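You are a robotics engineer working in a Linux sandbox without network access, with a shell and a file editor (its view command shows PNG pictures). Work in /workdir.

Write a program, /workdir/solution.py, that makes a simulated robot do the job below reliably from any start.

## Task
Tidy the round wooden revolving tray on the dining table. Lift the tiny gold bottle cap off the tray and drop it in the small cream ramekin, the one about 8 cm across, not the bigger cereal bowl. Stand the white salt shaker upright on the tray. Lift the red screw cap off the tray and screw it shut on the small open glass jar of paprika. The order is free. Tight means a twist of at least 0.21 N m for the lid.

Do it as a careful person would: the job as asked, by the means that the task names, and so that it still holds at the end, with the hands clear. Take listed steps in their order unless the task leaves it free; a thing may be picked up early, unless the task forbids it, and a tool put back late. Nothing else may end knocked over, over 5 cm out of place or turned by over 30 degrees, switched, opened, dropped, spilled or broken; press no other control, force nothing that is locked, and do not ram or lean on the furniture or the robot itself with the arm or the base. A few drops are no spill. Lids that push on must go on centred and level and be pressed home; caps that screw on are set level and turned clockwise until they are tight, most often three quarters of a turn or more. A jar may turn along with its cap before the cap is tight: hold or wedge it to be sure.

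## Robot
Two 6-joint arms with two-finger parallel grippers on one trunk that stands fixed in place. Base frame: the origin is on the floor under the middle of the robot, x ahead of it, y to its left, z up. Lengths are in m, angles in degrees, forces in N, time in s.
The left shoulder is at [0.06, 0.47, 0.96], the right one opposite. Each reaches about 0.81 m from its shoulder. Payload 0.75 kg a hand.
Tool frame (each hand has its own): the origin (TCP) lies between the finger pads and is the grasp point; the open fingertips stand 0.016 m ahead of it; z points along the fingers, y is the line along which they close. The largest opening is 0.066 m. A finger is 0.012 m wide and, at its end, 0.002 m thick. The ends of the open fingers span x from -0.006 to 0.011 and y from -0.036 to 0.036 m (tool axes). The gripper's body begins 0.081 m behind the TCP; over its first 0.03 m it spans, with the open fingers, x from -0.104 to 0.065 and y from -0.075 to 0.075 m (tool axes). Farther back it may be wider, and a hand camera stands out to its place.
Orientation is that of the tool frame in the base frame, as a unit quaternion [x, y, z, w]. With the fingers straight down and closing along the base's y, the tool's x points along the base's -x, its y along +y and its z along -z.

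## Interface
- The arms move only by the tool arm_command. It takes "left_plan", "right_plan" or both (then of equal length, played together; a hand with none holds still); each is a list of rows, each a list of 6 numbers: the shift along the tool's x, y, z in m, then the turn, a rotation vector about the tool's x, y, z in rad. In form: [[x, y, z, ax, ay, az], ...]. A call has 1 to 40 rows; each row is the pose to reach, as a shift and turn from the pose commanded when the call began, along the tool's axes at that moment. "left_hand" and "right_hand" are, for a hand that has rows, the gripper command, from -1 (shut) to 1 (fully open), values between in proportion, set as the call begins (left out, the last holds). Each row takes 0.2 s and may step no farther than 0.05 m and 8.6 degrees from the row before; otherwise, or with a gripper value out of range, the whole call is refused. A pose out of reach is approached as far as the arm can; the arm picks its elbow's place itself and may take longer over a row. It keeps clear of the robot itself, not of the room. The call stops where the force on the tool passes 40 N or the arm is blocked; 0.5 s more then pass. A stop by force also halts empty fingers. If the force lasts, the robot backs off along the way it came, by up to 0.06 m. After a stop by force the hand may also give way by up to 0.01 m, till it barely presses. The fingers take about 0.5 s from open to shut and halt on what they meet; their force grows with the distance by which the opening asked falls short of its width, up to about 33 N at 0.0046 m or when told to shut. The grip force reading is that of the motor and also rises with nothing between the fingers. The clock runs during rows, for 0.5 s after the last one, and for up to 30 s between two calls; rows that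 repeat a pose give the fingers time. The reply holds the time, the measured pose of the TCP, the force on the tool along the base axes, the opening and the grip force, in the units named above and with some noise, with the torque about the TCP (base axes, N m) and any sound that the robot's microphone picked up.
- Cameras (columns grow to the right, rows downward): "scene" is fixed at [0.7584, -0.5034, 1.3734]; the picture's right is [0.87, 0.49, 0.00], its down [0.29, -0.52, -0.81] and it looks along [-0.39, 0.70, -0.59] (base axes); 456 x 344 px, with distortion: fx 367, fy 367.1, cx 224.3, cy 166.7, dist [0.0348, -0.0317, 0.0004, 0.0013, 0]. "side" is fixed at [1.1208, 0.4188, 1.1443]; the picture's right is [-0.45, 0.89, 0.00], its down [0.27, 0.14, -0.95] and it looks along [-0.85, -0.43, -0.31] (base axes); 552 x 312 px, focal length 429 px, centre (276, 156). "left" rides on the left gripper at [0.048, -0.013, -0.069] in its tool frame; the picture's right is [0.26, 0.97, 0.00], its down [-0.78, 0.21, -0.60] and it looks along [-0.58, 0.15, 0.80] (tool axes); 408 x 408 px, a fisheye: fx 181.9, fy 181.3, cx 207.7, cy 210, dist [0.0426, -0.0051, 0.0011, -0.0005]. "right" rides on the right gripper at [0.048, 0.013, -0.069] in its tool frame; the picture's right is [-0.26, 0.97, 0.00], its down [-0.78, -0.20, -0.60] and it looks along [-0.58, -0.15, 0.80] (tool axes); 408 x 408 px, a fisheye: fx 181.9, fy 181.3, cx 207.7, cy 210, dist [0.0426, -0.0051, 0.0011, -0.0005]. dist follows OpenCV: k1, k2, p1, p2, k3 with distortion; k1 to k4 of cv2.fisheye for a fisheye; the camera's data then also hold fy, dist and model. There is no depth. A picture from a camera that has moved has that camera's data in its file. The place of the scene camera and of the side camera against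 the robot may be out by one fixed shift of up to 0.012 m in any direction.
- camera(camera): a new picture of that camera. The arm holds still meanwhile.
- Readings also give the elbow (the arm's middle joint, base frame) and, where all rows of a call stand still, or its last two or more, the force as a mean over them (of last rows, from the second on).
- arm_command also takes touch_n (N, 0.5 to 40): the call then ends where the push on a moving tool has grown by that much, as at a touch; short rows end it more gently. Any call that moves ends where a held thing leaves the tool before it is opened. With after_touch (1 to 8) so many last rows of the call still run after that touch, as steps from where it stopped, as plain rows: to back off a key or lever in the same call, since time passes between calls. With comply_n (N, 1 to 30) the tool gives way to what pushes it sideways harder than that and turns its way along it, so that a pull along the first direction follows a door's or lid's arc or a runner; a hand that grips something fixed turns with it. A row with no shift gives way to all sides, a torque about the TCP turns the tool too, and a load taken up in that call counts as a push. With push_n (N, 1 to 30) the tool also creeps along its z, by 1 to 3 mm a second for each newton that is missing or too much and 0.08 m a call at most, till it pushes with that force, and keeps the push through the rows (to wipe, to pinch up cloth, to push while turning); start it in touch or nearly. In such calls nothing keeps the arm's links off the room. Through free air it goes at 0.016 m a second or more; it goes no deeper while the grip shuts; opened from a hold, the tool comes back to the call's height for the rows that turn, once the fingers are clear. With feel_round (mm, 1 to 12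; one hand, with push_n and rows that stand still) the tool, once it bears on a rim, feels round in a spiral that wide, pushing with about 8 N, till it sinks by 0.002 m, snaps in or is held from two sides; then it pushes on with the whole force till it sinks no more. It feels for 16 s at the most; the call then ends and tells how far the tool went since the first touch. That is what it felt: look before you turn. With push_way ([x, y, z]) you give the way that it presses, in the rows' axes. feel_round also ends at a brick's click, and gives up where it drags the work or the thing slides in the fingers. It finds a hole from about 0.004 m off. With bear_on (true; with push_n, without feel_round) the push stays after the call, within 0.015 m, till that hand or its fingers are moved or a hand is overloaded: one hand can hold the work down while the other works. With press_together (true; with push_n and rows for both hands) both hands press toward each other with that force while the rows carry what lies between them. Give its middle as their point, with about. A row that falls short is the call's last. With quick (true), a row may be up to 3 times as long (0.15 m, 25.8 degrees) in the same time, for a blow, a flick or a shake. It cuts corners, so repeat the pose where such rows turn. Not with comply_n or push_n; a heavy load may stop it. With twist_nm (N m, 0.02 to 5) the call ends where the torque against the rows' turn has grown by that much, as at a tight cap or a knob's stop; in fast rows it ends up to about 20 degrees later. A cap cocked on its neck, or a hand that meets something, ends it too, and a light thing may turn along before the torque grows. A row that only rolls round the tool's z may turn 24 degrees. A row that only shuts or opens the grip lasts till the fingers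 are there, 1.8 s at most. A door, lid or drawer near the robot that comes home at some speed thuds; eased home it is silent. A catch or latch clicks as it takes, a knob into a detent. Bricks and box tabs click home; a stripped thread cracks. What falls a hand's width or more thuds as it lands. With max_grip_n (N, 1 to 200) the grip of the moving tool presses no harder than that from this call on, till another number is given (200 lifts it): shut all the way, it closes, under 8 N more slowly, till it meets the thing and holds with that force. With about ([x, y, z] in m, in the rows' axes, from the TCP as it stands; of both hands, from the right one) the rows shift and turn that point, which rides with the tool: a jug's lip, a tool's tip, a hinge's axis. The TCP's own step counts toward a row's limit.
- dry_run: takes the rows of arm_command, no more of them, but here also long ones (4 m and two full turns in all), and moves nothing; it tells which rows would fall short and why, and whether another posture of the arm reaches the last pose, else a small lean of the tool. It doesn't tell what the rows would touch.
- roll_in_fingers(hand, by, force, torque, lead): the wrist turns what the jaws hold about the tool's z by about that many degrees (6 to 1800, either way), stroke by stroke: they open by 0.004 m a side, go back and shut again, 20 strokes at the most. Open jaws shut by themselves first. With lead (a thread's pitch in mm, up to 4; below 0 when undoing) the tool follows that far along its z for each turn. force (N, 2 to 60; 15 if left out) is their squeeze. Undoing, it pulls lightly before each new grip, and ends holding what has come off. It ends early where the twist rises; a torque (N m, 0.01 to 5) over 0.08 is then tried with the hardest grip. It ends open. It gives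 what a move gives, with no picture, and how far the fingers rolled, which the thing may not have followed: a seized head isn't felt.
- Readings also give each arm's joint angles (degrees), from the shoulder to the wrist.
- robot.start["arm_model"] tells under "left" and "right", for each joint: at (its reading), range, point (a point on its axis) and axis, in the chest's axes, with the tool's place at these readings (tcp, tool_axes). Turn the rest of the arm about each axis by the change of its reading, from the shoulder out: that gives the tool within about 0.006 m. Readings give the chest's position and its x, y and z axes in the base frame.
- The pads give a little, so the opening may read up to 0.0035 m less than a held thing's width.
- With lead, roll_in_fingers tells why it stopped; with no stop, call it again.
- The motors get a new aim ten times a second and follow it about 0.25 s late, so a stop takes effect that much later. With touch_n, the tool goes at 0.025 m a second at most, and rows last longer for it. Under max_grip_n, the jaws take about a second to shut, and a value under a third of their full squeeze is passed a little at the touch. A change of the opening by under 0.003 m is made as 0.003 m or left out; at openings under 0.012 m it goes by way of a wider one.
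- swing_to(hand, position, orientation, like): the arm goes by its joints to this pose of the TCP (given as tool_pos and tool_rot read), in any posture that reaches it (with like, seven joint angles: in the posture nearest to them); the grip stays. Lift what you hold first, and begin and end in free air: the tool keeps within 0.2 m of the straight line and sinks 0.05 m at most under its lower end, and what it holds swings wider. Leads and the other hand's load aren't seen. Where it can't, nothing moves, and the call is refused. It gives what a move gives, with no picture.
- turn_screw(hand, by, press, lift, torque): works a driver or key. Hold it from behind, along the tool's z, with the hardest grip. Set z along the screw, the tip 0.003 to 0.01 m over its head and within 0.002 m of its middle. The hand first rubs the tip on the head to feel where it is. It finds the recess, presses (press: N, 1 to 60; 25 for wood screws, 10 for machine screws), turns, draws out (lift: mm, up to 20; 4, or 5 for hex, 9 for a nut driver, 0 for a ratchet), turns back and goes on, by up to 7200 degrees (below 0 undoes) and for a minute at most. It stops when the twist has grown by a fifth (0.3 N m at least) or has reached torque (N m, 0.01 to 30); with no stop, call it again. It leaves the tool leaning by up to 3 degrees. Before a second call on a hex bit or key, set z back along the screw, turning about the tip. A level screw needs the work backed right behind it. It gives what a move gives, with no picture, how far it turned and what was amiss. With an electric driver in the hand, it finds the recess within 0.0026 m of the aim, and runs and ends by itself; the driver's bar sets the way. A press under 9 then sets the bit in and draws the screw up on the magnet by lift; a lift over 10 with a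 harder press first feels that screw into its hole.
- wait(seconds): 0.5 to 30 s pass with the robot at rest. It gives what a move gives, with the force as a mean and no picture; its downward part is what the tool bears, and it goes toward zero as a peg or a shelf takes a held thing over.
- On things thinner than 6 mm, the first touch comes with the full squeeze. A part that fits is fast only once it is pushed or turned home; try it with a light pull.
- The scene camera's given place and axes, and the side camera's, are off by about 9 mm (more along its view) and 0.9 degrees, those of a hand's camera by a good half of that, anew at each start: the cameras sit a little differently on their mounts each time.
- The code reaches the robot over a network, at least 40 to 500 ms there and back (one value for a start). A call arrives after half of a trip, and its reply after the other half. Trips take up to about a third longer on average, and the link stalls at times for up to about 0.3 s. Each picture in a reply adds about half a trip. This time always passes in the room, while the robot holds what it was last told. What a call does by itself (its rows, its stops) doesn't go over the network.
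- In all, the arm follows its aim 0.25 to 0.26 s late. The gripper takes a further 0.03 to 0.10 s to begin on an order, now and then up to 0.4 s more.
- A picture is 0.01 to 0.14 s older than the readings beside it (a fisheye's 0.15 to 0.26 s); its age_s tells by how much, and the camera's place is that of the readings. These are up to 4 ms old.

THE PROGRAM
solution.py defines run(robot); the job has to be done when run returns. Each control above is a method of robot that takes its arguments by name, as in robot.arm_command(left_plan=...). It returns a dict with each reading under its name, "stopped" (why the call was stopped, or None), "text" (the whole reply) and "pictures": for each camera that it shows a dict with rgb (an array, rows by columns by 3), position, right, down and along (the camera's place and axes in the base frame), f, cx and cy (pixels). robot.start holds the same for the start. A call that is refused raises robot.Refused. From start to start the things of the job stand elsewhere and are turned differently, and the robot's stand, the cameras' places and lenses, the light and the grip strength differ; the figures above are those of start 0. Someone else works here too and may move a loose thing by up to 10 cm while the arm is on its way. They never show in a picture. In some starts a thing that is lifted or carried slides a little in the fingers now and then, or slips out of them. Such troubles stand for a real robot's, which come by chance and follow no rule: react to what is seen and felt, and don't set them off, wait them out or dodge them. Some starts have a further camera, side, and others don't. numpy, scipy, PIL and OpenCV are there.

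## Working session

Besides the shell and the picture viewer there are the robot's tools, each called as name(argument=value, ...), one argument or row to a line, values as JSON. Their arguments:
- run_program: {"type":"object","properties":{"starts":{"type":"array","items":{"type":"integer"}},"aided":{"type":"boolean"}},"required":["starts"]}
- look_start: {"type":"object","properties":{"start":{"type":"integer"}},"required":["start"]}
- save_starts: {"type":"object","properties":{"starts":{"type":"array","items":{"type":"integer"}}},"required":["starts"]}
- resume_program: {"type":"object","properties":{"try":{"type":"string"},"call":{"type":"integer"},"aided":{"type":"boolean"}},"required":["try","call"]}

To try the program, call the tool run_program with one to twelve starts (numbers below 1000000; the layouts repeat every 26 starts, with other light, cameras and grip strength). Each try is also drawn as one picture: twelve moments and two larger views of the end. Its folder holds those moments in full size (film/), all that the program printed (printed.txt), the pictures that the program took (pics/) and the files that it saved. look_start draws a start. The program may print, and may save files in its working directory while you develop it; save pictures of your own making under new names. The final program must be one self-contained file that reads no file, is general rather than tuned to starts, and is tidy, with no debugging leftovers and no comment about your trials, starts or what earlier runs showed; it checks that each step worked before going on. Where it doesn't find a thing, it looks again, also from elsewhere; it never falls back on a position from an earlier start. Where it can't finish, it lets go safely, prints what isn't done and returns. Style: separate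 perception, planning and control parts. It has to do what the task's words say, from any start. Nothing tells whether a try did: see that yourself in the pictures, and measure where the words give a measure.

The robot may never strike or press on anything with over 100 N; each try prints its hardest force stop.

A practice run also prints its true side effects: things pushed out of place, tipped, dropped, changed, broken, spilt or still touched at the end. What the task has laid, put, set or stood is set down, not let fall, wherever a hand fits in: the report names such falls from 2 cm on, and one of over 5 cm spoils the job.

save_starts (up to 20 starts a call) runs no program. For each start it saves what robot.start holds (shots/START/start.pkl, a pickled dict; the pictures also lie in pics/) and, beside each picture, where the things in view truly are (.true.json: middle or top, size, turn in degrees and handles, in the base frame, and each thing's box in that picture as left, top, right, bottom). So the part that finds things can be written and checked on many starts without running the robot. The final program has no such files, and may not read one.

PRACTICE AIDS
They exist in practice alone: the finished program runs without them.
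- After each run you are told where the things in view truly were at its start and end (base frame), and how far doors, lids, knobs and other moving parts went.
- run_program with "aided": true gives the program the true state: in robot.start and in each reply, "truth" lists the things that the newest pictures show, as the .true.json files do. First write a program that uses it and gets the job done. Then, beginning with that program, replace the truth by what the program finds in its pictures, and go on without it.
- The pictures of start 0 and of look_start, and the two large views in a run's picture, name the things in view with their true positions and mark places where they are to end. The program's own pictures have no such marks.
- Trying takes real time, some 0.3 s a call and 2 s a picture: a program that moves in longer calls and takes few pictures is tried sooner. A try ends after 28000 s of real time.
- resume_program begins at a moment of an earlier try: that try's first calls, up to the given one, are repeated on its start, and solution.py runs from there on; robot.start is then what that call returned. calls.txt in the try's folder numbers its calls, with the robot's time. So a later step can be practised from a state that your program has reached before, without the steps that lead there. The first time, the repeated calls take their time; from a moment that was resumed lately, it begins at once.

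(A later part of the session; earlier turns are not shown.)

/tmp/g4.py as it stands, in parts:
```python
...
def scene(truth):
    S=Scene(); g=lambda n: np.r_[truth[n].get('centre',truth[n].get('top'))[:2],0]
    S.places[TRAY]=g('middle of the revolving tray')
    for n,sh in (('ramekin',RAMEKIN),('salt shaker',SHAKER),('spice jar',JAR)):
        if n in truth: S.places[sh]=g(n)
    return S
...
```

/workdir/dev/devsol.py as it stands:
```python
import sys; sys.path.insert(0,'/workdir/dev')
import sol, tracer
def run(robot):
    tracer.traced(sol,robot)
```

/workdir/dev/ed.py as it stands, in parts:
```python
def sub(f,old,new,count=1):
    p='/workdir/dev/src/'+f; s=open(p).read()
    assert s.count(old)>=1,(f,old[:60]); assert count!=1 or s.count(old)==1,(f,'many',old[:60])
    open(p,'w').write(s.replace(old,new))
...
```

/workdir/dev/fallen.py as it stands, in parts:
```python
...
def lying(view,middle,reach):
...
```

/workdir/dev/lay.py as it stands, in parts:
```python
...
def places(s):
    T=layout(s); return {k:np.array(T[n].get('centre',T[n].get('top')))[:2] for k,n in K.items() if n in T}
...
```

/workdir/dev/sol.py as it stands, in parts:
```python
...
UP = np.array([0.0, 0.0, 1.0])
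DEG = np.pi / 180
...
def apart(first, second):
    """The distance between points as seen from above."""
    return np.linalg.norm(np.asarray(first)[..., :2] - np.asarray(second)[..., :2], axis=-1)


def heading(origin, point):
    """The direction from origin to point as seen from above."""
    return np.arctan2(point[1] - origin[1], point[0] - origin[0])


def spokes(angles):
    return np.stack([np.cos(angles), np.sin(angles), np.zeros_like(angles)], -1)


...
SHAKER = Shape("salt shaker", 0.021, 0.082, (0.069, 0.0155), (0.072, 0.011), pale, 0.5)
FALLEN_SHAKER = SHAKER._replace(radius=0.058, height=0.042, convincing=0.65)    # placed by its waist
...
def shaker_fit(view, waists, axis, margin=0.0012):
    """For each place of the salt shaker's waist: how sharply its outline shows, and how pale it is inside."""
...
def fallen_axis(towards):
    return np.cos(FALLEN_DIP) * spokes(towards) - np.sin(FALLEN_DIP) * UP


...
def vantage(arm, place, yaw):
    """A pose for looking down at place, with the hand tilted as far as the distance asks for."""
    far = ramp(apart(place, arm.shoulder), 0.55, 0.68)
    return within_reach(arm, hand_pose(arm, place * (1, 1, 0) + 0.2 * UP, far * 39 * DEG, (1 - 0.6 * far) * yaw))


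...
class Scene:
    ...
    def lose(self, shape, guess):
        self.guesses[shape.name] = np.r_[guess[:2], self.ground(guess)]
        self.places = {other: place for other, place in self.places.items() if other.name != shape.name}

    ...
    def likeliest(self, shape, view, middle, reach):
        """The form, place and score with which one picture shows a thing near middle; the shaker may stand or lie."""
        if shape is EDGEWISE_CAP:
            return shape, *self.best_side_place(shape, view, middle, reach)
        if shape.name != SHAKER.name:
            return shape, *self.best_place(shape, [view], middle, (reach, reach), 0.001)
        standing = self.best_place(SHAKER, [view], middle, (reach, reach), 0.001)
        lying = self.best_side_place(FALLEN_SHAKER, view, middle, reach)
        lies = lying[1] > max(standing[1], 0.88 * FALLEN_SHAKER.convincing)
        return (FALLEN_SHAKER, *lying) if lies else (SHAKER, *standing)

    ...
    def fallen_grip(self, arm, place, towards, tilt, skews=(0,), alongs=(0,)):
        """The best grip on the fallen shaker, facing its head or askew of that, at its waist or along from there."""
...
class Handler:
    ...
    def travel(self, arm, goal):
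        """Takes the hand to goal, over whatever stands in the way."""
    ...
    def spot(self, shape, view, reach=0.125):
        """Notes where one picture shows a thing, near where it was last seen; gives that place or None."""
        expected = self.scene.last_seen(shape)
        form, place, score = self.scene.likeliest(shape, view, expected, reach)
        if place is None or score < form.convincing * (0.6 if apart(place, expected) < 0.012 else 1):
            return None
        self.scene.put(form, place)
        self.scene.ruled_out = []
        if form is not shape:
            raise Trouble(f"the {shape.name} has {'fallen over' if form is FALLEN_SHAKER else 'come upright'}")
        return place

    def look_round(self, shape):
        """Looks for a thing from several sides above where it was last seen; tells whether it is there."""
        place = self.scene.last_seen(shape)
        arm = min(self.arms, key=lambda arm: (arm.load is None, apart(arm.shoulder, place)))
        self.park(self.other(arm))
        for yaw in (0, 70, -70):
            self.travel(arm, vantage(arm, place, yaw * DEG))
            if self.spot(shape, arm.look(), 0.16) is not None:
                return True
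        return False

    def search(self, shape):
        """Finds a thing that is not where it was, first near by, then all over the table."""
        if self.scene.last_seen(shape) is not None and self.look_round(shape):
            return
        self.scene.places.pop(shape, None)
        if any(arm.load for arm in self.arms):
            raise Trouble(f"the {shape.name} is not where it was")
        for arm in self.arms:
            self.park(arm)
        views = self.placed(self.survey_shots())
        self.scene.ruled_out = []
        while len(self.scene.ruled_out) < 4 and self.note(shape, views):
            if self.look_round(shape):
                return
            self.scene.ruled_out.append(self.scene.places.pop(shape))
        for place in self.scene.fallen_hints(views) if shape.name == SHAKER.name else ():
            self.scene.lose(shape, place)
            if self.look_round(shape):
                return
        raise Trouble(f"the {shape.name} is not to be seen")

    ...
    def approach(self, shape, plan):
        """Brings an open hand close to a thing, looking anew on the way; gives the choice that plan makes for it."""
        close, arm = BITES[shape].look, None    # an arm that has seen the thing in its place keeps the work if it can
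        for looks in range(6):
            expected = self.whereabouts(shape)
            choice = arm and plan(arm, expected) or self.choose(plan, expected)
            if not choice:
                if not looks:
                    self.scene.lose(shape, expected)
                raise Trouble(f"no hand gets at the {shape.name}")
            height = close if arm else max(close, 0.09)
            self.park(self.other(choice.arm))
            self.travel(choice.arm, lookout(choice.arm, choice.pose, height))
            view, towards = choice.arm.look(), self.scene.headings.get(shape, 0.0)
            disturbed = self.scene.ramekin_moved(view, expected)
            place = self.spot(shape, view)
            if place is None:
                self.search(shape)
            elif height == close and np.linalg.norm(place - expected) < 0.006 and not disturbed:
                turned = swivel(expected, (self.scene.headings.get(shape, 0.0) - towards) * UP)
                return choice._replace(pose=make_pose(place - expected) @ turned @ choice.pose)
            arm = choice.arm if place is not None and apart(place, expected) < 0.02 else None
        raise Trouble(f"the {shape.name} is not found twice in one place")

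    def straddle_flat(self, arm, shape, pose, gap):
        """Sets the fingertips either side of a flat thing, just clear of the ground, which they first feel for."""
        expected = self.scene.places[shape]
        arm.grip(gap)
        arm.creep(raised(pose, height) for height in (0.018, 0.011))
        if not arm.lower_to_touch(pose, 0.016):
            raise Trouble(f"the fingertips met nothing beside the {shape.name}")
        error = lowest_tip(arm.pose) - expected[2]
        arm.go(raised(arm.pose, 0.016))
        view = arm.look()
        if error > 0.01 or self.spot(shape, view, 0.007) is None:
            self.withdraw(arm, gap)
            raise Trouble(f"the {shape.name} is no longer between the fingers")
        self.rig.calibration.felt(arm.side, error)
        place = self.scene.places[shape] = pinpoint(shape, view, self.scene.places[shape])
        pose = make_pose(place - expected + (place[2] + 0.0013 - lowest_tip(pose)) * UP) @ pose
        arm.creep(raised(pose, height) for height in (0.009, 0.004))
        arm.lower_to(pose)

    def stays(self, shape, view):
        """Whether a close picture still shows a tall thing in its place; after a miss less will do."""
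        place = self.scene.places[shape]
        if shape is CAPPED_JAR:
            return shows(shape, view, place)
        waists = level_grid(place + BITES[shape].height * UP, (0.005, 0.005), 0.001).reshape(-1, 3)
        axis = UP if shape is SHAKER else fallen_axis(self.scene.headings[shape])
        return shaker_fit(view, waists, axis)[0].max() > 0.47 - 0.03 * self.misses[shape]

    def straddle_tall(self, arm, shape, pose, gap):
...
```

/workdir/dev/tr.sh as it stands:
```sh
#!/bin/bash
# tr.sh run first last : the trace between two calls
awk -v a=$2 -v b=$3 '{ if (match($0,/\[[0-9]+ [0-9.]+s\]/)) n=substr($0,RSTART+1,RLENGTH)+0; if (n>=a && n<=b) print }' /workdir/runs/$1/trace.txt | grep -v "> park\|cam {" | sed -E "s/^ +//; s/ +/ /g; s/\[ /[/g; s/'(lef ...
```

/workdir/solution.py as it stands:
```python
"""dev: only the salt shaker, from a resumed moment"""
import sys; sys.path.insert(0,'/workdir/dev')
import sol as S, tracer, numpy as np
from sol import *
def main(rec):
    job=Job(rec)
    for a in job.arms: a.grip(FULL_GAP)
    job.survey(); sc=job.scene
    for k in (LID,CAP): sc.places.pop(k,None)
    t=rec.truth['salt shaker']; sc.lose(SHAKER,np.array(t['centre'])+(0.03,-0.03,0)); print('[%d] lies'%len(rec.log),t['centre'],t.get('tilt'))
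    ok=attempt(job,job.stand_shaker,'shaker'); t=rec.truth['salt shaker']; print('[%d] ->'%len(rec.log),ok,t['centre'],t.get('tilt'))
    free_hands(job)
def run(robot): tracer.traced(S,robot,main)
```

```bash
cd /workdir; cp -r dev/src dev/src_051; cat > /tmp/e1.py <<'E'
from ed import *
sub('g_job.py','''        if place is None or score < form.convincing * (0.6 if apart(place, expected) < 0.012 else 1):
            return None
''','''        if place is None:
            return None
        unmoved = form in self.scene.places and apart(place, expected) < 0.012
        if score < form.convincing * (0.6 if unmoved else 1):
            return None
''')
sub('g_job.py','''        for yaw in (0, 70, -70):
            self.travel(arm, vantage(arm, place, yaw * DEG))
''','''        left = spokes(heading(arm.shoulder, place) + np.pi / 2)
        for yaw, aside in ((0, 0), (70, 0), (-70, 0), (0, 0.09), (0, -0.09)):    # a lamp's gleam moves with the camera
            self.travel(arm, vantage(arm, place + aside * left, yaw * DEG))
''')
sub('g_job.py','''            if self.look_round(shape):
                return
            self.scene.ruled_out.append(self.scene.places.pop(shape))
''','''            place = self.scene.places[shape]
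            self.scene.lose(shape, place)
            if self.look_round(shape):
                return
            self.scene.ruled_out.append(place)
''')
sub('e_plan.py','''        lies = lying[1] > max(standing[1], 0.88 * FALLEN_SHAKER.convincing)
''','''        lies = lying[1] > max(standing[1] - 0.1, SHAKER.convincing)
''')
E
cat dev/ed.py; PYTHONPATH=/workdir/dev:$PYTHONPATH python /tmp/e1.py; dev/build.sh; awk 'length>120' dev/sol.py
```

```text
def sub(f,old,new,count=1):
    p='/workdir/dev/src/'+f; s=open(p).read()
    assert s.count(old)>=1,(f,old[:60]); assert count!=1 or s.count(old)==1,(f,'many',old[:60])
    open(p,'w').write(s.replace(old,new))
def span(f,a,b,new):
    p='/workdir/dev/src/'+f; s=open(p).read(); i=s.index(a); j=s.index(b,i+1)
    open(p,'w').write(s[:i]+new+s[j:])
            takes = [self.fallen_grip(taker, place, towards, tilt, flip + np.arange(-33, 34, 11), (0.012, 0, -0.022, -0.044))
```

```bash
cd /workdir; cat > /tmp/e2.py <<'E'
from ed import *
sub('g_job.py','''        axis = UP if shape is SHAKER else fallen_axis(self.scene.headings[shape])
        return shaker_fit(view, waists, axis)[0].max() > 0.47 - 0.03 * self.misses[shape]
''','''        axis, least = (UP, 0.47) if shape is SHAKER else (fallen_axis(self.scene.headings[shape]), 0.42)
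        return shaker_fit(view, waists, axis)[0].max() > least - 0.03 * self.misses[shape]
''')
sub('e_plan.py','''            takes = [self.fallen_grip(taker, place, towards, tilt, flip + np.arange(-33, 34, 11), (0.012, 0, -0.022, -0.044))
                     for flip''','''            skews, alongs = np.arange(-33, 34, 11), (0.012, 0, -0.022, -0.044)
            takes = [self.fallen_grip(taker, place, towards, tilt, flip + skews, alongs)
                     for flip''')
E
PYTHONPATH=/workdir/dev:$PYTHONPATH python /tmp/e2.py; dev/build.sh; awk 'length>120' dev/sol.py; grep -n "TROUBLE" runs/048_start11/trace.txt | head -5; grep -n "bring(" runs/048_start11/trace.txt | head
```

```text
420:   TROUBLE in straddle_tall(right salt shaker P[590.3 -76.5  59.8]): the salt shaker is no longer before the fingers
501:    TROUBLE in land(right P[508.8 -30.7  60.8]): a move was stopped (stopped in row 2 (right hand): the held thing left the tool; the commanded pose is now the measured one)
646:  TROUBLE in search(salt shaker): the salt shaker is not to be seen
803:  TROUBLE in search(salt shaker): the salt shaker is not to be seen
962:  TROUBLE in search(salt shaker): the salt shaker is not to be seen
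495:   > bring(right P[508.8 -30.7  60.8])
```

resume_program(
  try="048_start239",
  call=291,
  aided=true,
)

```text
start 239: the program ran to its end; ended at 638 s after 125 calls; force stops 0; side effects: none; picture: runs/052_start239/film.png
truly, at the start (base frame, m): bottle cap middle [0.546, -0.021, 0.78], turned 22.0 degrees; ramekin middle [0.437, 0.229, 0.77], turned -39.0 degrees; salt shaker middle [0.626, -0.15, 0.791], turned 20.0 degrees; middle of the revolving tray top [0.586, 0.05, 0.777], turned 45.0 degrees; spice jar middle [0.339, 0.206, 0.8], turned -131.0 degrees; lid middle [0.501, 0.064, 0.786], turned 45.0 degrees; revolving tray top middle [0.586, 0.05, 0.772], turned to -0.0 degrees (shut 0.0, open 360.0)
truly, at the end (base frame, m): bottle cap middle [0.435, 0.232, 0.759], turned 37.0 degrees; ramekin middle [0.437, 0.229, 0.77], turned -39.0 degrees; salt shaker middle [0.593, 0.044, 0.818], turned 171.0 degrees; middle of the revolving tray top [0.586, 0.05, 0.777], turned 45.0 degrees; spice jar middle [0.341, 0.204, 0.8], turned -131.0 degrees; lid middle [0.341, 0.204, 0.845], turned 143.0 degrees
truly, parts that move: revolving tray top turns from 0 (shut) to 360 (open) degrees: -0 at the start, -0.6 to 1.3 on the way, -0.4 at the end
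[40] lies [0.729, -0.172, 0.768] 95
[45] T: the salt shaker has fallen over
[124] -> True [0.593, 0.044, 0.818] 0
calls 126 pics 39 time 638
```

```bash
cd /workdir; sed -n 484,512p runs/048_start11/trace.txt | cut -c1-170; cat /tmp/slips.py | head -40
```

```text
    > stays(salt shaker)
    = stays -> True
      [281 453.9s] arm4  r p[ 668.7 -135.    75.9] t42 y-0 l0 F[-25 -15   3] T0.08 g65.9  
      [282 453.9s] cam {'camera': 'right'}   
    > stays(salt shaker)
    = stays -> True
      [283 455.7s] arm3  r p[ 670.9 -131.7   65.9] t42 y-0 l0 F[-24 -15   5] T-0.12 g65.9  
      [284 457.0s] arm3  r p[ 675.9 -129.1   60.3] t42 y0 l-0 F[-26 -16   4] T0.00 g65.9  
     [285 458.4s] arm2 {'right_hand': -1.0} r p[ 676.3 -128.2   60.8] t42 y0 l0 F[-20 -13   5] T0.04 g27.7  
  = pick -> Choice(43 right t42 y0)
  > set_down(right [510. -30.   0.])
   > bring(right P[508.8 -30.7  60.8])
      [286 460.0s] arm4  r p[ 678.  -125.6   78.4] t42 y-0 l0 F[ -3  -1 -10] T0.07 g27.7  
      [287 463.1s] arm12  r p[509.1 -29.8  91.9] t43 y-15 l0 F[14 16 -8] T-0.04 g27.3  
      [288 464.5s] arm3  r p[511.  -23.2  93.3] t44 y-15 l1 F[ -8 -10  13] T-0.16 g24.6  
    > land(right P[508.8 -30.7  60.8])
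       [289 466.3s] arm2  r p[504.6 -32.9  86.2] t41 y-15 l-0 F[-2 -5  0] T-0.03 g0.0 STOP stopped in row 2 (right hand): the held thing left the tool; the commanded pose
    TROUBLE in land(right P[508.8 -30.7  60.8]): a move was stopped (stopped in row 2 (right hand): the held thing left the tool; the commanded pose is now the measured o
> let_go(True)
   [290 467.2s] arm1  r p[504.7 -32.8  86.4] t41 y-15 l-0 F[ 1  0 -5] T0.03 g0.0  
   [291 468.8s] arm2 {'right_hand': 1.0} r p[504.6 -32.4  86.7] t41 y-15 l-0 F[ 0  0 -4] T0.07 g65.9  
   [292 470.7s] arm6  r p[483.2 -43.9 155.4] t42 y-16 l0 F[12 15 -6] T0.06 g65.9  
   [293 474.7s] arm16  r p[ 320.4 -467.4  330.7] t3 y0 l1 F[ 2  2 -9] T0.01 g65.9  
   [294 476.1s] arm3  r p[ 309.1 -471.5  329.1] t1 y1 l1 F[10  0  4] T0.06 g65.9  
> stand_shaker()
 > look_round(tray)
    [295 479.5s] arm13  l p[523.6 188.3 199.2] t-0 y0 l0 F[-23  16  -6] T-0.04 g65.9  
    [296 479.5s] cam {'camera': 'left'}   
  = best_place(tray) -> ([522. 191.   0.] 0.394) err [1. 5.]
import glob,re,numpy as np
tot={}
for f in sorted(glob.glob('/workdir/runs/0[2-4]*/trace.txt')):
    run=f.split('/')[-2]
    if 'dev:' in open(f[:-9]+'solution.py').read()[:20]: continue
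    thing=None; g=None; hist=[]
    for l in open(f):
        m=re.search(r'> pick\(([a-z ]+)',l)
        if m: thing=m[1].strip()
        m=re.search(r"\[(\d+) ([\d.]+)s\] arm(\d+) +(\{.*\})? ?([lr]) p\[(.*?)\] t(-?\d+) y(-?\d+).* g([\d.]+)",l)
        if not m: continue
        p=np.array(m[6].split(),float); t=float(m[2])
        if m[4] and '-1.0' in m[4] and float(m[9])>15: g=(p,t,float(m[9]),m[7]); hist=[]; tot.setdefault(thing,set()).add(run.split('_')[1])
        elif g is not None: hist.append(m[3])
        if 'left the tool' in l and g is not None:
            d=p-g[0]; print(run,thing,'row',re.search(r'row (\d+)',l)[1],'calls',hist,'dt %.1f'%(t-g[1]),'dxy %.0f dz %.0f'%(np.hypot(*d[:2]),d[2]),'tilt',g[3],'gap',g[2])
print({k:len(v) for k,v in tot.items()})
```

```bash
cd /workdir; cp dev/devsol.py solution.py; cp -r dev/src dev/src_053; cat dev/verdict.py
```

```text
"""dev: last true places seen in an aided run, and the lid's turn and twist"""
import pickle,sys,glob,re,numpy as np
for d in sorted(glob.glob('/workdir/runs/%s_*'%sys.argv[1])):
    try: L=pickle.load(open(d+'/log.pkl','rb'))['log']
    except Exception: continue
    T={}; F={}
    for n,kw,r in L:
        for t in r.get('truth') or []: T[t['name']]=t; F.setdefault(t['name'],t)
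    c=lambda n,D=T: np.array(D[n].get('centre',D[n].get('top')))*1000
    tr=open(d+'/trace.txt').read(); i=tr.rfind('> screw('); tw=[float(x) for x in re.findall(r' T(-?[\d.]+) g',tr[i:tr.find('> let_go',i)])] if i>=0 else [0]
    print(d[-12:],'lid dz%.0f off%.0f'%(c('lid')[2]-c('spice jar')[2],np.hypot(*(c('lid')-c('spice jar'))[:2])),'turn %.0f'%((F['spice jar']['yaw']*0+T['lid']['yaw']-T['spice jar']['yaw'])%360),'twist %.2f'%max(tw),
      '| jar moved %.0f'%np.hypot(*(c('spice jar')-c('spice jar',F))[:2]),'| cap off%.0f z%.0f'%(np.hypot(*(c('bottle cap')-c('ramekin'))[:2]),c('bottle cap')[2]),
      '| shaker off%.0f z%.0f'%(np.hypot(*(c('salt shaker')-c('middle of the revolving tray'))[:2]),c('salt shaker')[2]))
    if len(sys.argv)>2:
        seg=tr[i:tr.find('> let_go',i)]; Q=[(int(y),float(t)) for y,t in re.findall(r'arm[12] +[lr] p\[[^\]]+\] t-?\d+ y(-?\d+) .* T(-?[\d.]+) g3',seg)]
        print('     ',' '.join('%d:%.2f'%(y-Q[-1][0],t) for y,t in Q[-10:]))
```

run_program(
  starts=[215,232,239,175,226,228,180,240,241,242,243,244],
  aided=true,
)

```text
start 215: the program ran to its end; ended at 374 s after 220 calls; force stops 0; side effects: none; picture: runs/053_start215/film.png
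truly, at the start (base frame, m): bottle cap middle [0.573, 0.155, 0.78], turned 22.0 degrees; ramekin middle [0.292, 0.398, 0.77], turned -7.0 degrees; salt shaker middle [0.643, -0.113, 0.791], turned 141.0 degrees; middle of the revolving tray top [0.501, 0.135, 0.777], turned 45.0 degrees; spice jar middle [0.266, 0.197, 0.8], turned -97.0 degrees; lid middle [0.417, 0.149, 0.786], turned 45.0 degrees; revolving tray top middle [0.501, 0.135, 0.772], turned to -0.0 degrees (shut 0.0, open 360.0); blue dish cloth middle [0.621, 0.438, 0.751], its own corners [[0.843, 0.448, 0.751], [0.62, 0.652, 0.752], [0.41, 0.432, 0.751], [0.633, 0.227, 0.751]], 100% lying open
truly, at the end (base frame, m): bottle cap middle [0.293, 0.395, 0.759], turned 41.0 degrees; ramekin middle [0.292, 0.398, 0.77], turned -7.0 degrees; salt shaker middle [0.479, 0.103, 0.818], turned 163.0 degrees; middle of the revolving tray top [0.501, 0.135, 0.777], turned 47.0 degrees; spice jar middle [0.266, 0.195, 0.8], turned -98.0 degrees; lid middle [0.266, 0.195, 0.845], turned 130.0 degrees
truly, parts that move: revolving tray top turns from 0 (shut) to 360 (open) degrees: -0 at the start, -0 to 2.2 on the way, 2.2 at the end
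calls 221 pics 43 time 374

start 232: the program ran to its end; ended at 470 s after 270 calls; force stops 0; side effects: salt shaker tipped; salt shaker was let fall 4 cm into its place; picture: runs/053_start232/film.png
truly, at the start (base frame, m): bottle cap middle [0.518, 0.068, 0.78], turned 57.0 degrees; ramekin middle [0.343, 0.428, 0.77], turned -136.0 degrees; salt shaker middle [0.588, -0.079, 0.791], turned -83.0 degrees; middle of the revolving tray top [0.47, 0.167, 0.777], turned 45.0 degrees; spice jar middle [0.268, 0.18, 0.8], turned 154.0 degrees; lid middle [0.385, 0.181, 0.786], turned 45.0 degrees; revolving tray top middle [0.47, 0.167, 0.772], turned to -0.0 degrees (shut 0.0, open 360.0)
truly, at the end (base frame, m): bottle cap middle [0.348, 0.426, 0.759], turned 113.0 degrees; ramekin middle [0.343, 0.428, 0.77], turned -136.0 degrees; salt shaker middle [0.656, 0.053, 0.768], turned -32.0 degrees; middle of the revolving tray top [0.47, 0.167, 0.777], turned 52.0 degrees; spice jar middle [0.272, 0.179, 0.8], turned 153.0 degrees; lid middle [0.272, 0.179, 0.845], turned 126.0 degrees
truly, parts that move: revolving tray top turns from 0 (shut) to 360 (open) degrees: -0 at the start, -0 to 6.7 on the way, 6.7 at the end
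[169] T: a move was stopped (stopped in row 12 (left hand): the held thing left the tool; the commanded pose 
[191] T: the salt shaker is no longer before the fingers
[214] T: a move was stopped (stopped in row 6 (right hand): the held thing left the tool; the commanded pose 
[224] T: the salt shaker has fallen over
[230] T: no hand gets at the salt shaker
[238] T: the salt shaker has fallen over
Not done: the salt shaker does not stand on the tray, because no hand gets at the salt shaker.
calls 271 pics 60 time 470

start 239: the program ran to its end; ended at 436 s after 293 calls; force stops 0; side effects: none; picture: runs/053_start239/film.png
truly, at the start (base frame, m): bottle cap middle [0.546, -0.021, 0.78], turned 22.0 degrees; ramekin middle [0.437, 0.229, 0.77], turned -39.0 degrees; salt shaker middle [0.626, -0.15, 0.791], turned 20.0 degrees; middle of the revolving tray top [0.586, 0.05, 0.777], turned 45.0 degrees; spice jar middle [0.339, 0.206, 0.8], turned -131.0 degrees; lid middle [0.501, 0.064, 0.786], turned 45.0 degrees; revolving tray top middle [0.586, 0.05, 0.772], turned to -0.0 degrees (shut 0.0, open 360.0)
truly, at the end (base frame, m): bottle cap middle [0.441, 0.228, 0.759], turned 47.0 degrees; ramekin middle [0.437, 0.229, 0.77], turned -39.0 degrees; salt shaker middle [0.574, 0.024, 0.818], turned -16.0 degrees; middle of the revolving tray top [0.586, 0.05, 0.777], turned 46.0 degrees; spice jar middle [0.34, 0.205, 0.8], turned -132.0 degrees; lid middle [0.34, 0.205, 0.845], turned 143.0 degrees
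truly, parts that move: revolving tray top turns from 0 (shut) to 360 (open) degrees: -0 at the start, -0 to 1.1 on the way, 1.1 at the end
[178] T: no hand gets at the bottle cap
calls 294 pics 51 time 436

start 175: the program ran to its end; ended at 668 s after 378 calls; force stops 0; side effects: none; picture: runs/053_start175/film.png
truly, at the start (base frame, m): bottle cap middle [0.534, -0.175, 0.78], turned -52.0 degrees; ramekin middle [0.572, 0.074, 0.77], turned 168.0 degrees; salt shaker middle [0.432, -0.359, 0.791], turned -30.0 degrees; middle of the revolving tray top [0.45, -0.16, 0.777], turned 0.0 degrees; spice jar middle [0.426, 0.036, 0.8], turned -63.0 degrees; lid middle [0.4, -0.09, 0.786], turned 0.0 degrees; revolving tray top middle [0.45, -0.16, 0.772], turned to -0.0 degrees (shut 0.0, open 360.0); sugar tin lid middle [0.7, -0.45, 0.831], turned 0.0 degrees; sugar tin middle [0.7, -0.45, 0.787], turned 0.0 degrees; mug middle [0.413, -0.696, 0.796], turned -160.0 degrees
truly, at the end (base frame, m): bottle cap middle [0.574, 0.07, 0.759], turned -15.0 degrees; ramekin middle [0.572, 0.074, 0.77], turned 168.0 degrees; salt shaker middle [0.504, -0.152, 0.818], turned 150.0 degrees; middle of the revolving tray top [0.45, -0.16, 0.777], turned 2.0 degrees; spice jar middle [0.428, 0.037, 0.8], turned -63.0 degrees; mug middle [0.413, -0.696, 0.796], turned -160.0 degrees
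truly, parts that move: revolving tray top turns from 0 (shut) to 360 (open) degrees: -0 at the start, -2.2 to 2.2 on the way, 2.2 at the end
[220] T: a move was stopped (stopped in row 6 (right hand): the held thing left the tool; the commanded pose 
[230] T: the salt shaker has fallen over
[256] T: a move was stopped (stopped in row 1 (right hand): the held thing left the tool; the commanded pose 
[267] T: the salt shaker has fallen over
[292] T: a move was stopped (stopped in row 6 (right hand): the held thing left the tool; the commanded pose 
[303] T: the salt shaker has fallen over
calls 379 pics 78 time 668

start 226: the program ran to its end; ended at 364 s after 237 calls; force stops 0; side effects: none; picture: runs/053_start226/film.png
truly, at the start (base frame, m): bottle cap middle [0.585, 0.079, 0.78], turned 90.0 degrees; ramekin middle [0.436, 0.296, 0.77], turned -105.0 degrees; salt shaker middle [0.583, -0.158, 0.791], turned 47.0 degrees; middle of the revolving tray top [0.578, 0.058, 0.777], turned 45.0 degrees; spice jar middle [0.33, 0.221, 0.8], turned -42.0 degrees; lid middle [0.494, 0.072, 0.786], turned 45.0 degrees; revolving tray top middle [0.578, 0.058, 0.772], turned to -0.0 degrees (shut 0.0, open 360.0); blue dish cloth middle [0.621, 0.438, 0.751], its own corners [[0.843, 0.448, 0.751], [0.619, 0.652, 0.752], [0.41, 0.432, 0.751], [0.633, 0.228, 0.751]], 100% lying open
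truly, at the end (base frame, m): bottle cap middle [0.435, 0.294, 0.759], turned 99.0 degrees; ramekin middle [0.436, 0.296, 0.77], turned -105.0 degrees; salt shaker middle [0.553, 0.025, 0.818], turned 51.0 degrees; middle of the revolving tray top [0.578, 0.058, 0.777], turned 46.0 degrees; spice jar middle [0.33, 0.22, 0.8], turned -41.0 degrees; lid middle [0.33, 0.22, 0.845], turned 148.0 degrees
truly, parts that move: revolving tray top turns from 0 (shut) to 360 (open) degrees: -0 at the start, -0.8 to 1.3 on the way, 1.1 at the end
calls 238 pics 44 time 364

start 228: the program ran to its end; ended at 422 s after 291 calls; force stops 0; side effects: none; picture: runs/053_start228/film.png
truly, at the start (base frame, m): bottle cap middle [0.563, 0.155, 0.78], turned 89.0 degrees; ramekin middle [0.334, 0.419, 0.77], turned -90.0 degrees; salt shaker middle [0.548, -0.122, 0.791], turned 38.0 degrees; middle of the revolving tray top [0.488, 0.148, 0.777], turned 45.0 degrees; spice jar middle [0.226, 0.32, 0.8], turned -18.0 degrees; lid middle [0.403, 0.163, 0.786], turned 45.0 degrees; revolving tray top middle [0.488, 0.148, 0.772], turned to -0.0 degrees (shut 0.0, open 360.0); blue dish cloth middle [0.621, 0.438, 0.751], its own corners [[0.843, 0.448, 0.751], [0.62, 0.652, 0.752], [0.41, 0.432, 0.751], [0.633, 0.227, 0.751]], 100% lying open
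truly, at the end (base frame, m): bottle cap middle [0.334, 0.42, 0.759], turned 104.0 degrees; ramekin middle [0.334, 0.419, 0.77], turned -90.0 degrees; salt shaker middle [0.47, 0.12, 0.818], turned 92.0 degrees; middle of the revolving tray top [0.488, 0.148, 0.777], turned 45.0 degrees; spice jar middle [0.233, 0.318, 0.8], turned -18.0 degrees; lid middle [0.233, 0.318, 0.845], turned 141.0 degrees
truly, parts that move: revolving tray top turns from 0 (shut) to 360 (open) degrees: -0 at the start, -0.9 to 0.5 on the way, -0.3 at the end
[211] T: the bottle cap is no longer between the fingers
calls 292 pics 56 time 422

start 180: the program ran to its end; ended at 324 s after 223 calls; force stops 0; side effects: none; picture: runs/053_start180/film.png
truly, at the start (base frame, m): bottle cap middle [0.518, 0.068, 0.78], turned 57.0 degrees; ramekin middle [0.343, 0.428, 0.77], turned -136.0 degrees; salt shaker middle [0.588, -0.079, 0.791], turned -83.0 degrees; middle of the revolving tray top [0.47, 0.167, 0.777], turned 45.0 degrees; spice jar middle [0.268, 0.18, 0.8], turned 154.0 degrees; lid middle [0.385, 0.181, 0.786], turned 45.0 degrees; revolving tray top middle [0.47, 0.167, 0.772], turned to -0.0 degrees (shut 0.0, open 360.0)
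truly, at the end (base frame, m): bottle cap middle [0.341, 0.431, 0.759], turned 82.0 degrees; ramekin middle [0.343, 0.428, 0.77], turned -136.0 degrees; salt shaker middle [0.448, 0.132, 0.818], turned -42.0 degrees; middle of the revolving tray top [0.47, 0.167, 0.777], turned 53.0 degrees; spice jar middle [0.27, 0.177, 0.8], turned 150.0 degrees; lid middle [0.27, 0.177, 0.845], turned 128.0 degrees
truly, parts that move: revolving tray top turns from 0 (shut) to 360 (open) degrees: -0 at the start, -0 to 8.1 on the way, 7.5 at the end
calls 224 pics 42 time 324

start 240: the program ran to its end; ended at 430 s after 293 calls; force stops 0; side effects: none; picture: runs/053_start240/film.png
truly, at the start (base frame, m): bottle cap middle [0.405, -0.269, 0.78], turned 30.0 degrees; ramekin middle [0.434, 0.075, 0.77], turned -170.0 degrees; salt shaker middle [0.436, -0.476, 0.791], turned -126.0 degrees; middle of the revolving tray top [0.45, -0.238, 0.777], turned 0.0 degrees; spice jar middle [0.501, -0.018, 0.8], turned 68.0 degrees; lid middle [0.4, -0.168, 0.786], turned 0.0 degrees; revolving tray top middle [0.45, -0.238, 0.772], turned to -0.0 degrees (shut 0.0, open 360.0); mug middle [0.413, -0.696, 0.796], turned -160.0 degrees; sugar tin lid middle [0.7, -0.528, 0.831], turned 0.0 degrees; sugar tin middle [0.7, -0.528, 0.787], turned 0.0 degrees; pepper shaker middle [0.7, -0.648, 0.791], turned 0.0 degrees
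truly, at the end (base frame, m): bottle cap middle [0.436, 0.074, 0.759], turned 51.0 degrees; ramekin middle [0.434, 0.075, 0.77], turned -170.0 degrees; salt shaker middle [0.456, -0.241, 0.818], turned -95.0 degrees; middle of the revolving tray top [0.45, -0.238, 0.777], turned -3.0 degrees; spice jar middle [0.502, -0.014, 0.8], turned 67.0 degrees; mug middle [0.413, -0.696, 0.796], turned -160.0 degrees; revolving tray top middle [0.45, -0.238, 0.772], turned to -2.7 degrees (shut 0.0, open 360.0)
truly, parts that move: revolving tray top turns from 0 (shut) to 360 (open) degrees: -0 at the start, -4.6 to -0 on the way, -2.7 at the end
calls 294 pics 56 time 430

start 241: the program ran to its end; ended at 390 s after 248 calls; force stops 0; side effects: none; picture: runs/053_start241/film.png
truly, at the start (base frame, m): bottle cap middle [0.573, 0.155, 0.78], turned 22.0 degrees; ramekin middle [0.292, 0.398, 0.77], turned -7.0 degrees; salt shaker middle [0.643, -0.113, 0.791], turned 141.0 degrees; middle of the revolving tray top [0.501, 0.135, 0.777], turned 45.0 degrees; spice jar middle [0.266, 0.197, 0.8], turned -97.0 degrees; lid middle [0.417, 0.149, 0.786], turned 45.0 degrees; revolving tray top middle [0.501, 0.135, 0.772], turned to -0.0 degrees (shut 0.0, open 360.0)
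truly, at the end (base frame, m): bottle cap middle [0.294, 0.399, 0.759], turned 41.0 degrees; ramekin middle [0.292, 0.398, 0.77], turned -7.0 degrees; salt shaker middle [0.476, 0.103, 0.818], turned 162.0 degrees; middle of the revolving tray top [0.501, 0.135, 0.777], turned 41.0 degrees; spice jar middle [0.266, 0.195, 0.8], turned -97.0 degrees; lid middle [0.266, 0.195, 0.845], turned 128.0 degrees
truly, parts that move: revolving tray top turns from 0 (shut) to 360 (open) degrees: -0 at the start, -4.7 to 0.7 on the way, -4.2 at the end
[171] T: the bottle cap is no longer between the fingers
calls 249 pics 46 time 390

start 242: the program ran to its end; ended at 350 s after 236 calls; force stops 0; side effects: none; picture: runs/053_start242/film.png
truly, at the start (base frame, m): bottle cap middle [0.606, 0.175, 0.78], turned 36.0 degrees; ramekin middle [0.442, 0.327, 0.77], turned -34.0 degrees; salt shaker middle [0.635, -0.134, 0.791], turned -159.0 degrees; middle of the revolving tray top [0.54, 0.097, 0.777], turned 45.0 degrees; spice jar middle [0.256, 0.174, 0.8], turned 153.0 degrees; lid middle [0.455, 0.111, 0.786], turned 45.0 degrees; revolving tray top middle [0.54, 0.097, 0.772], turned to -0.0 degrees (shut 0.0, open 360.0); blue dish cloth middle [0.656, 0.403, 0.751], its own corners [[0.878, 0.412, 0.751], [0.655, 0.617, 0.752], [0.445, 0.396, 0.751], [0.669, 0.192, 0.751]], 100% lying open
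truly, at the end (base frame, m): bottle cap middle [0.441, 0.331, 0.759], turned 36.0 degrees; ramekin middle [0.442, 0.327, 0.77], turned -34.0 degrees; salt shaker middle [0.517, 0.061, 0.818], turned -146.0 degrees; middle of the revolving tray top [0.54, 0.097, 0.777], turned 48.0 degrees; spice jar middle [0.252, 0.173, 0.8], turned 151.0 degrees; lid middle [0.252, 0.173, 0.845], turned 124.0 degrees
truly, parts that move: revolving tray top turns from 0 (shut) to 360 (open) degrees: -0 at the start, -0.5 to 2.8 on the way, 2.8 at the end
[199] T: the salt shaker is no longer before the fingers
calls 237 pics 47 time 350

start 243: the program ran to its end; ended at 525 s after 369 calls; force stops 0; side effects: none; picture: runs/053_start243/film.png
truly, at the start (base frame, m): bottle cap middle [0.524, 0.117, 0.78], turned -39.0 degrees; ramekin middle [0.374, 0.377, 0.77], turned 66.0 degrees; salt shaker middle [0.567, -0.119, 0.791], turned -62.0 degrees; middle of the revolving tray top [0.513, 0.123, 0.777], turned 45.0 degrees; spice jar middle [0.338, 0.249, 0.8], turned -143.0 degrees; lid middle [0.429, 0.137, 0.786], turned 45.0 degrees; revolving tray top middle [0.513, 0.123, 0.772], turned to -0.0 degrees (shut 0.0, open 360.0); blue dish cloth middle [0.621, 0.438, 0.751], its own corners [[0.843, 0.448, 0.751], [0.62, 0.652, 0.752], [0.41, 0.432, 0.751], [0.633, 0.227, 0.751]], 100% lying open
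truly, at the end (base frame, m): bottle cap middle [0.375, 0.377, 0.759], turned -7.0 degrees; ramekin middle [0.374, 0.377, 0.77], turned 66.0 degrees; salt shaker middle [0.531, 0.12, 0.818], turned -52.0 degrees; middle of the revolving tray top [0.514, 0.123, 0.777], turned 51.0 degrees; spice jar middle [0.338, 0.25, 0.8], turned -144.0 degrees; lid middle [0.338, 0.25, 0.845], turned 140.0 degrees
truly, parts that move: revolving tray top turns from 0 (shut) to 360 (open) degrees: -0 at the start, -0.5 to 6.3 on the way, 6.3 at the end
[283] T: the salt shaker slipped out of the fingers
[293] T: the salt shaker has fallen over
[317] T: a move was stopped (stopped in row 8 (left hand): the held thing left the tool; the commanded pose i
[328] T: the salt shaker has fallen over
calls 370 pics 71 time 525

start 244: the program ran to its end; ended at 484 s after 263 calls; force stops 0; side effects: none; picture: runs/053_start244/film.png
truly, at the start (base frame, m): bottle cap middle [0.414, 0.113, 0.78], turned -63.0 degrees; ramekin middle [0.337, 0.393, 0.77], turned 47.0 degrees; salt shaker middle [0.542, -0.068, 0.791], turned -60.0 degrees; middle of the revolving tray top [0.436, 0.201, 0.777], turned 45.0 degrees; spice jar middle [0.285, 0.315, 0.8], turned -52.0 degrees; lid middle [0.351, 0.215, 0.786], turned 45.0 degrees; revolving tray top middle [0.436, 0.201, 0.772], turned to -0.0 degrees (shut 0.0, open 360.0); blue dish cloth middle [0.621, 0.438, 0.751], its own corners [[0.843, 0.448, 0.751], [0.62, 0.652, 0.752], [0.41, 0.432, 0.751], [0.633, 0.227, 0.751]], 100% lying open
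truly, at the end (base frame, m): bottle cap middle [0.338, 0.396, 0.759], turned -29.0 degrees; ramekin middle [0.337, 0.393, 0.77], turned 47.0 degrees; salt shaker middle [0.408, 0.16, 0.818], turned -3.0 degrees; middle of the revolving tray top [0.436, 0.2, 0.777], turned 51.0 degrees; spice jar middle [0.285, 0.317, 0.8], turned -50.0 degrees; lid middle [0.285, 0.317, 0.845], turned 155.0 degrees; revolving tray top middle [0.436, 0.2, 0.772], turned to 6.2 degrees (shut 0.0, open 360.0)
truly, parts that move: revolving tray top turns from 0 (shut) to 360 (open) degrees: -0 at the start, -0.1 to 7.2 on the way, 6.2 at the end
calls 264 pics 50 time 484
```

```bash
cd /workdir; python dev/verdict.py 053; dev/tr.sh 053_start232 200 245 160 | grep -v "> stays\|choose" | head -120
```

```text
053_start175 lid dz45 off0 turn 163 twist 0.41 | jar moved 2 | cap off4 z759 | shaker off55 z818
053_start180 lid dz45 off0 turn 338 twist 0.50 | jar moved 4 | cap off4 z759 | shaker off41 z818
053_start215 lid dz45 off0 turn 228 twist 0.48 | jar moved 2 | cap off3 z759 | shaker off39 z818
053_start226 lid dz45 off0 turn 189 twist 0.50 | jar moved 1 | cap off2 z759 | shaker off41 z818
053_start228 lid dz45 off0 turn 159 twist 0.42 | jar moved 7 | cap off1 z759 | shaker off33 z818
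053_start232 lid dz45 off0 turn 333 twist 0.41 | jar moved 4 | cap off5 z759 | shaker off218 z768
053_start239 lid dz45 off0 turn 275 twist 0.45 | jar moved 1 | cap off4 z759 | shaker off29 z818
053_start240 lid dz45 off0 turn 30 twist 0.40 | jar moved 4 | cap off2 z759 | shaker off7 z818
053_start241 lid dz45 off0 turn 225 twist 0.41 | jar moved 2 | cap off2 z759 | shaker off41 z818
053_start242 lid dz45 off0 turn 333 twist 0.44 | jar moved 4 | cap off4 z759 | shaker off43 z818
053_start243 lid dz45 off0 turn 284 twist 0.40 | jar moved 1 | cap off1 z759 | shaker off17 z818
053_start244 lid dz45 off0 turn 205 twist 0.48 | jar moved 2 | cap off3 z759 | shaker off49 z818
= best_place(salt shaker) -> ([644. -33. 0.] 0.680) err [6. 2.]
= best_side_place(salt shaker [591. -79. 0.] 0.125) -> ([640. -37. 0.] 0.533)
[201 337.8s] arm7 r p[620.3 -51.4 163.5] t42 y-4 l-0 F[-23 -16 -1] T0.04 g65.7 
[202 339.1s] arm3 r p[625.1 -47. 168.7] t42 y-0 l-0 F[-21 -15 -1] T0.01 g65.7 
= best_place(salt shaker) -> ([640. -33. 0.] 0.803) err [2. 2.]
= best_side_place(salt shaker [644. -33. 0.] 0.125) -> ([636. -34. 0.] 0.537)
= approach -> Choice(61 right t51 y-0)
> straddle_tall(right salt shaker P[638.8 -33.9 59.3] 0.066)
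[204 341.8s] arm6 r p[610.4 -55.2 98.1] t50 y-0 l0 F[21 14 -6] T-0.03 g65.7 
= stays -> True
[206 343.5s] arm3 r p[621.5 -46.9 96. ] t51 y-0 l0 F[-19 -14 2] T-0.02 g65.7 
= stays -> True
[208 345.4s] arm4 r p[628.5 -41.2 74.6] t51 y-0 l0 F[-20 -16 4] T-0.00 g65.7 
= stays -> True
[210 347.1s] arm3 r p[634.8 -35.8 64.9] t51 y-0 l0 F[-23 -15 5] T0.07 g65.7 
[211 348.5s] arm3 r p[638.3 -33.6 60.3] t51 y-0 l0 F[-8 -4 6] T-0.11 g65.7 
[212 349.9s] arm2 {h: -1.0} r p[639.3 -33.9 60.3] t51 y-0 l-0 F[6 5 4] T0.01 g28.5 
= pick -> Choice(61 right t51 y-0)
= fetch -> Choice(61 right t51 y-0)
> set_down(right [447.5 136.3 27. ])
> bring(right P[446.6 135. 87.3])
[213 351.5s] arm4 r p[637.5 -36.4 67.9] t50 y-0 l-0 F[17 13 -10] T-0.03 g28.5 
[214 353.8s] arm6 r p[600.7 11.6 123.4] t52 y-0 l-0 F[0 0 0] T-0.01 g0.0 STOP stopped in row 6 (right hand): the held thing left the tool; the commanded pose is
TROUBLE in bring(right P[446.6 135. 87.3]): a move was stopped (stopped in row 6 (right hand): the held thing left the tool; the commanded pose is now the measu
> let_go(True)
[215 354.9s] arm1 r p[602.4 12.2 129. ] t52 y-0 l-0 F[3 2 -7] T-0.05 g0.0 
[216 356.4s] arm2 {h: 1.0} r p[602.7 13.1 133.6] t53 y-0 l0 F[9 8 -6] T0.04 g66.1 
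[217 358.4s] arm6 r p[579.1 -6.5 211. ] t55 y-0 l-0 F[21 17 -1] T-0.07 g66.1 
[218 362.5s] arm17 r p[321.2 -466. 334.8] t4 y1 l1 F[12 0 4] T-0.07 g66.1 
[219 363.9s] arm3 r p[313. -471. 326.] t0 y0 l1 F[-1 0 1] T0.03 g66.1 
> stand_shaker()
> look_round(tray)
[220 367.1s] arm12 l p[468.8 172.3 198.8] t-1 y0 l0 F[-18 13 -5] T0.00 g65.7 
= best_place(tray) -> ([469. 170. 0.] 0.452) err [-1. 3.]
= look_round -> True
> fetch(salt shaker 72)
> search(salt shaker)
> look_round(salt shaker)
[222 369.9s] arm7 l p[583.2 30.4 194.2] t36 y-0 l0 F[-20 19 -3] T0.02 g65.7 
[223 371.3s] arm3 l p[590.9 21.4 197.5] t39 y-0 l-0 F[-16 15 -1] T-0.04 g65.7 
= best_place(salt shaker) -> ([614.7 39.6 0. ] 0.520) err [-41.3 -13.4]
= best_side_place(salt shaker [600.7 11.6 0. ] 0.160) -> ([663.7 66.6 0. ] 0.706)
TROUBLE in look_round(salt shaker): the salt shaker has fallen over
> let_go(True)
[225 376.2s] arm17 l p[322.1 465.5 328.2] t2 y0 l0 F[12 -2 4] T-0.03 g65.7 
[226 377.6s] arm3 l p[309.6 469.5 328. ] t0 y0 l-0 F[12 -2 5] T0.02 g65.7 
> stand_shaker()
> look_round(tray)
[227 380.7s] arm12 l p[468.8 172.7 201.3] t-0 y-0 l0 F[-13 11 -2] T0.04 g65.7 
= best_place(tray) -> ([469. 170. 0.] 0.431) err [-1. 3.]
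= look_round -> True
> right_shaker()
> search(salt shaker)
> look_round(salt shaker)
[229 383.7s] arm8 l p[639.3 83.4 197.6] t38 y-0 l0 F[-25 16 -3] T-0.05 g65.7 
= best_place(salt shaker) -> ([624.7 49.6 0. ] 0.508) err [-31.3 -3.4]
= best_side_place(salt shaker [663.7 66.6 0. ] 0.160) -> ([664.7 66.6 0. ] 0.735)
= look_round -> True
> pick(salt shaker)
> approach(salt shaker)
= rescue(left [664.7 66.6 0. ]) -> None
= rescue(right [664.7 66.6 0. ]) -> None
TROUBLE in approach(salt shaker): no hand gets at the salt shaker
> let_go(True)
[231 389.2s] arm17 l p[324.6 465.7 333. ] t2 y0 l-0 F[12 -1 6] T-0.03 g65.7 
[232 390.6s] arm3 l p[310.2 472.3 334. ] t1 y-0 l0 F[9 0 4] T0.00 g65.7 
> stand_shaker()
> look_round(tray)
[233 393.7s] arm12 l p[466.5 172.6 199.9] t-0 y0 l-0 F[-17 13 -4] T-0.01 g65.7 
[234 395.1s] arm3 l p[467.2 171.7 196.3] t-1 y-0 l0 F[-7 5 1] T0.03 g65.7 
= best_place(tray) -> ([469. 170. 0.] 0.435) err [-1. 3.]
= look_round -> True
> fetch(salt shaker 72)
> search(salt shaker)
> look_round(salt shaker)
[236 398.1s] arm8 l p[628.6 87.3 199.6] t37 y0 l-0 F[-24 15 -3] T-0.00 g65.7 
[237 399.4s] arm3 l p[637. 82.3 200.6] t39 y0 l-0 F[-22 14 -2] T0.04 g65.7 
= best_place(salt shaker) -> ([624.7 49.6 0. ] 0.501) err [-31.3 -3.4]
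= best_side_place(salt shaker [664.7 66.6 0. ] 0.160) -> ([664.7 66.6 0. ] 0.737)
TROUBLE in look_round(salt shaker): the salt shaker has fallen over
> let_go(True)
[239 404.5s] arm17 l p[316.2 465.6 329.3] t1 y0 l0 F[12 -1 6] T-0.02 g65.7 
[240 405.8s] arm3 l p[310.5 467.4 328.8] t0 y0 l0 F[11 -3 4] T0.01 g65.7 
> stand_shaker()
> look_round(tray)
[241 409.0s] arm12 l p[466.2 170.5 202.6] t-0 y-0 l-0 F[-16 13 -6] T-0.02 g65.7 
= best_place(tray) -> ([469. 170. 0.] 0.447) err [-1. 3.]
= look_round -> True
> right_shaker()
> search(salt shaker)
> look_round(salt shaker)
[243 412.1s] arm8 l p[640.2 86.7 194.2] t39 y-0 l-0 F[-24 15 -3] T-0.03 g65.7 
= best_place(salt shaker) -> ([623.7 50.6 0. ] 0.495) err [-32.3 -2.4]
= best_side_place(salt shaker [664.7 66.6 0. ] 0.160) -> ([664.7 66.6 0. ] 0.743)
= look_round -> True
> pick(salt shaker)
> approach(salt shaker)
= rescue(left [664.7 66.6 0. ]) -> None
= rescue(right [664.7 66.6 0. ]) -> None
TROUBLE in approach(salt shaker): no hand gets at the salt shaker
> let_go(True)
[245 417.7s] arm17 l p[319.3 469.4 328.2] t1 y-0 l0 F[12 -2 5] T0.03 g65.7 
```

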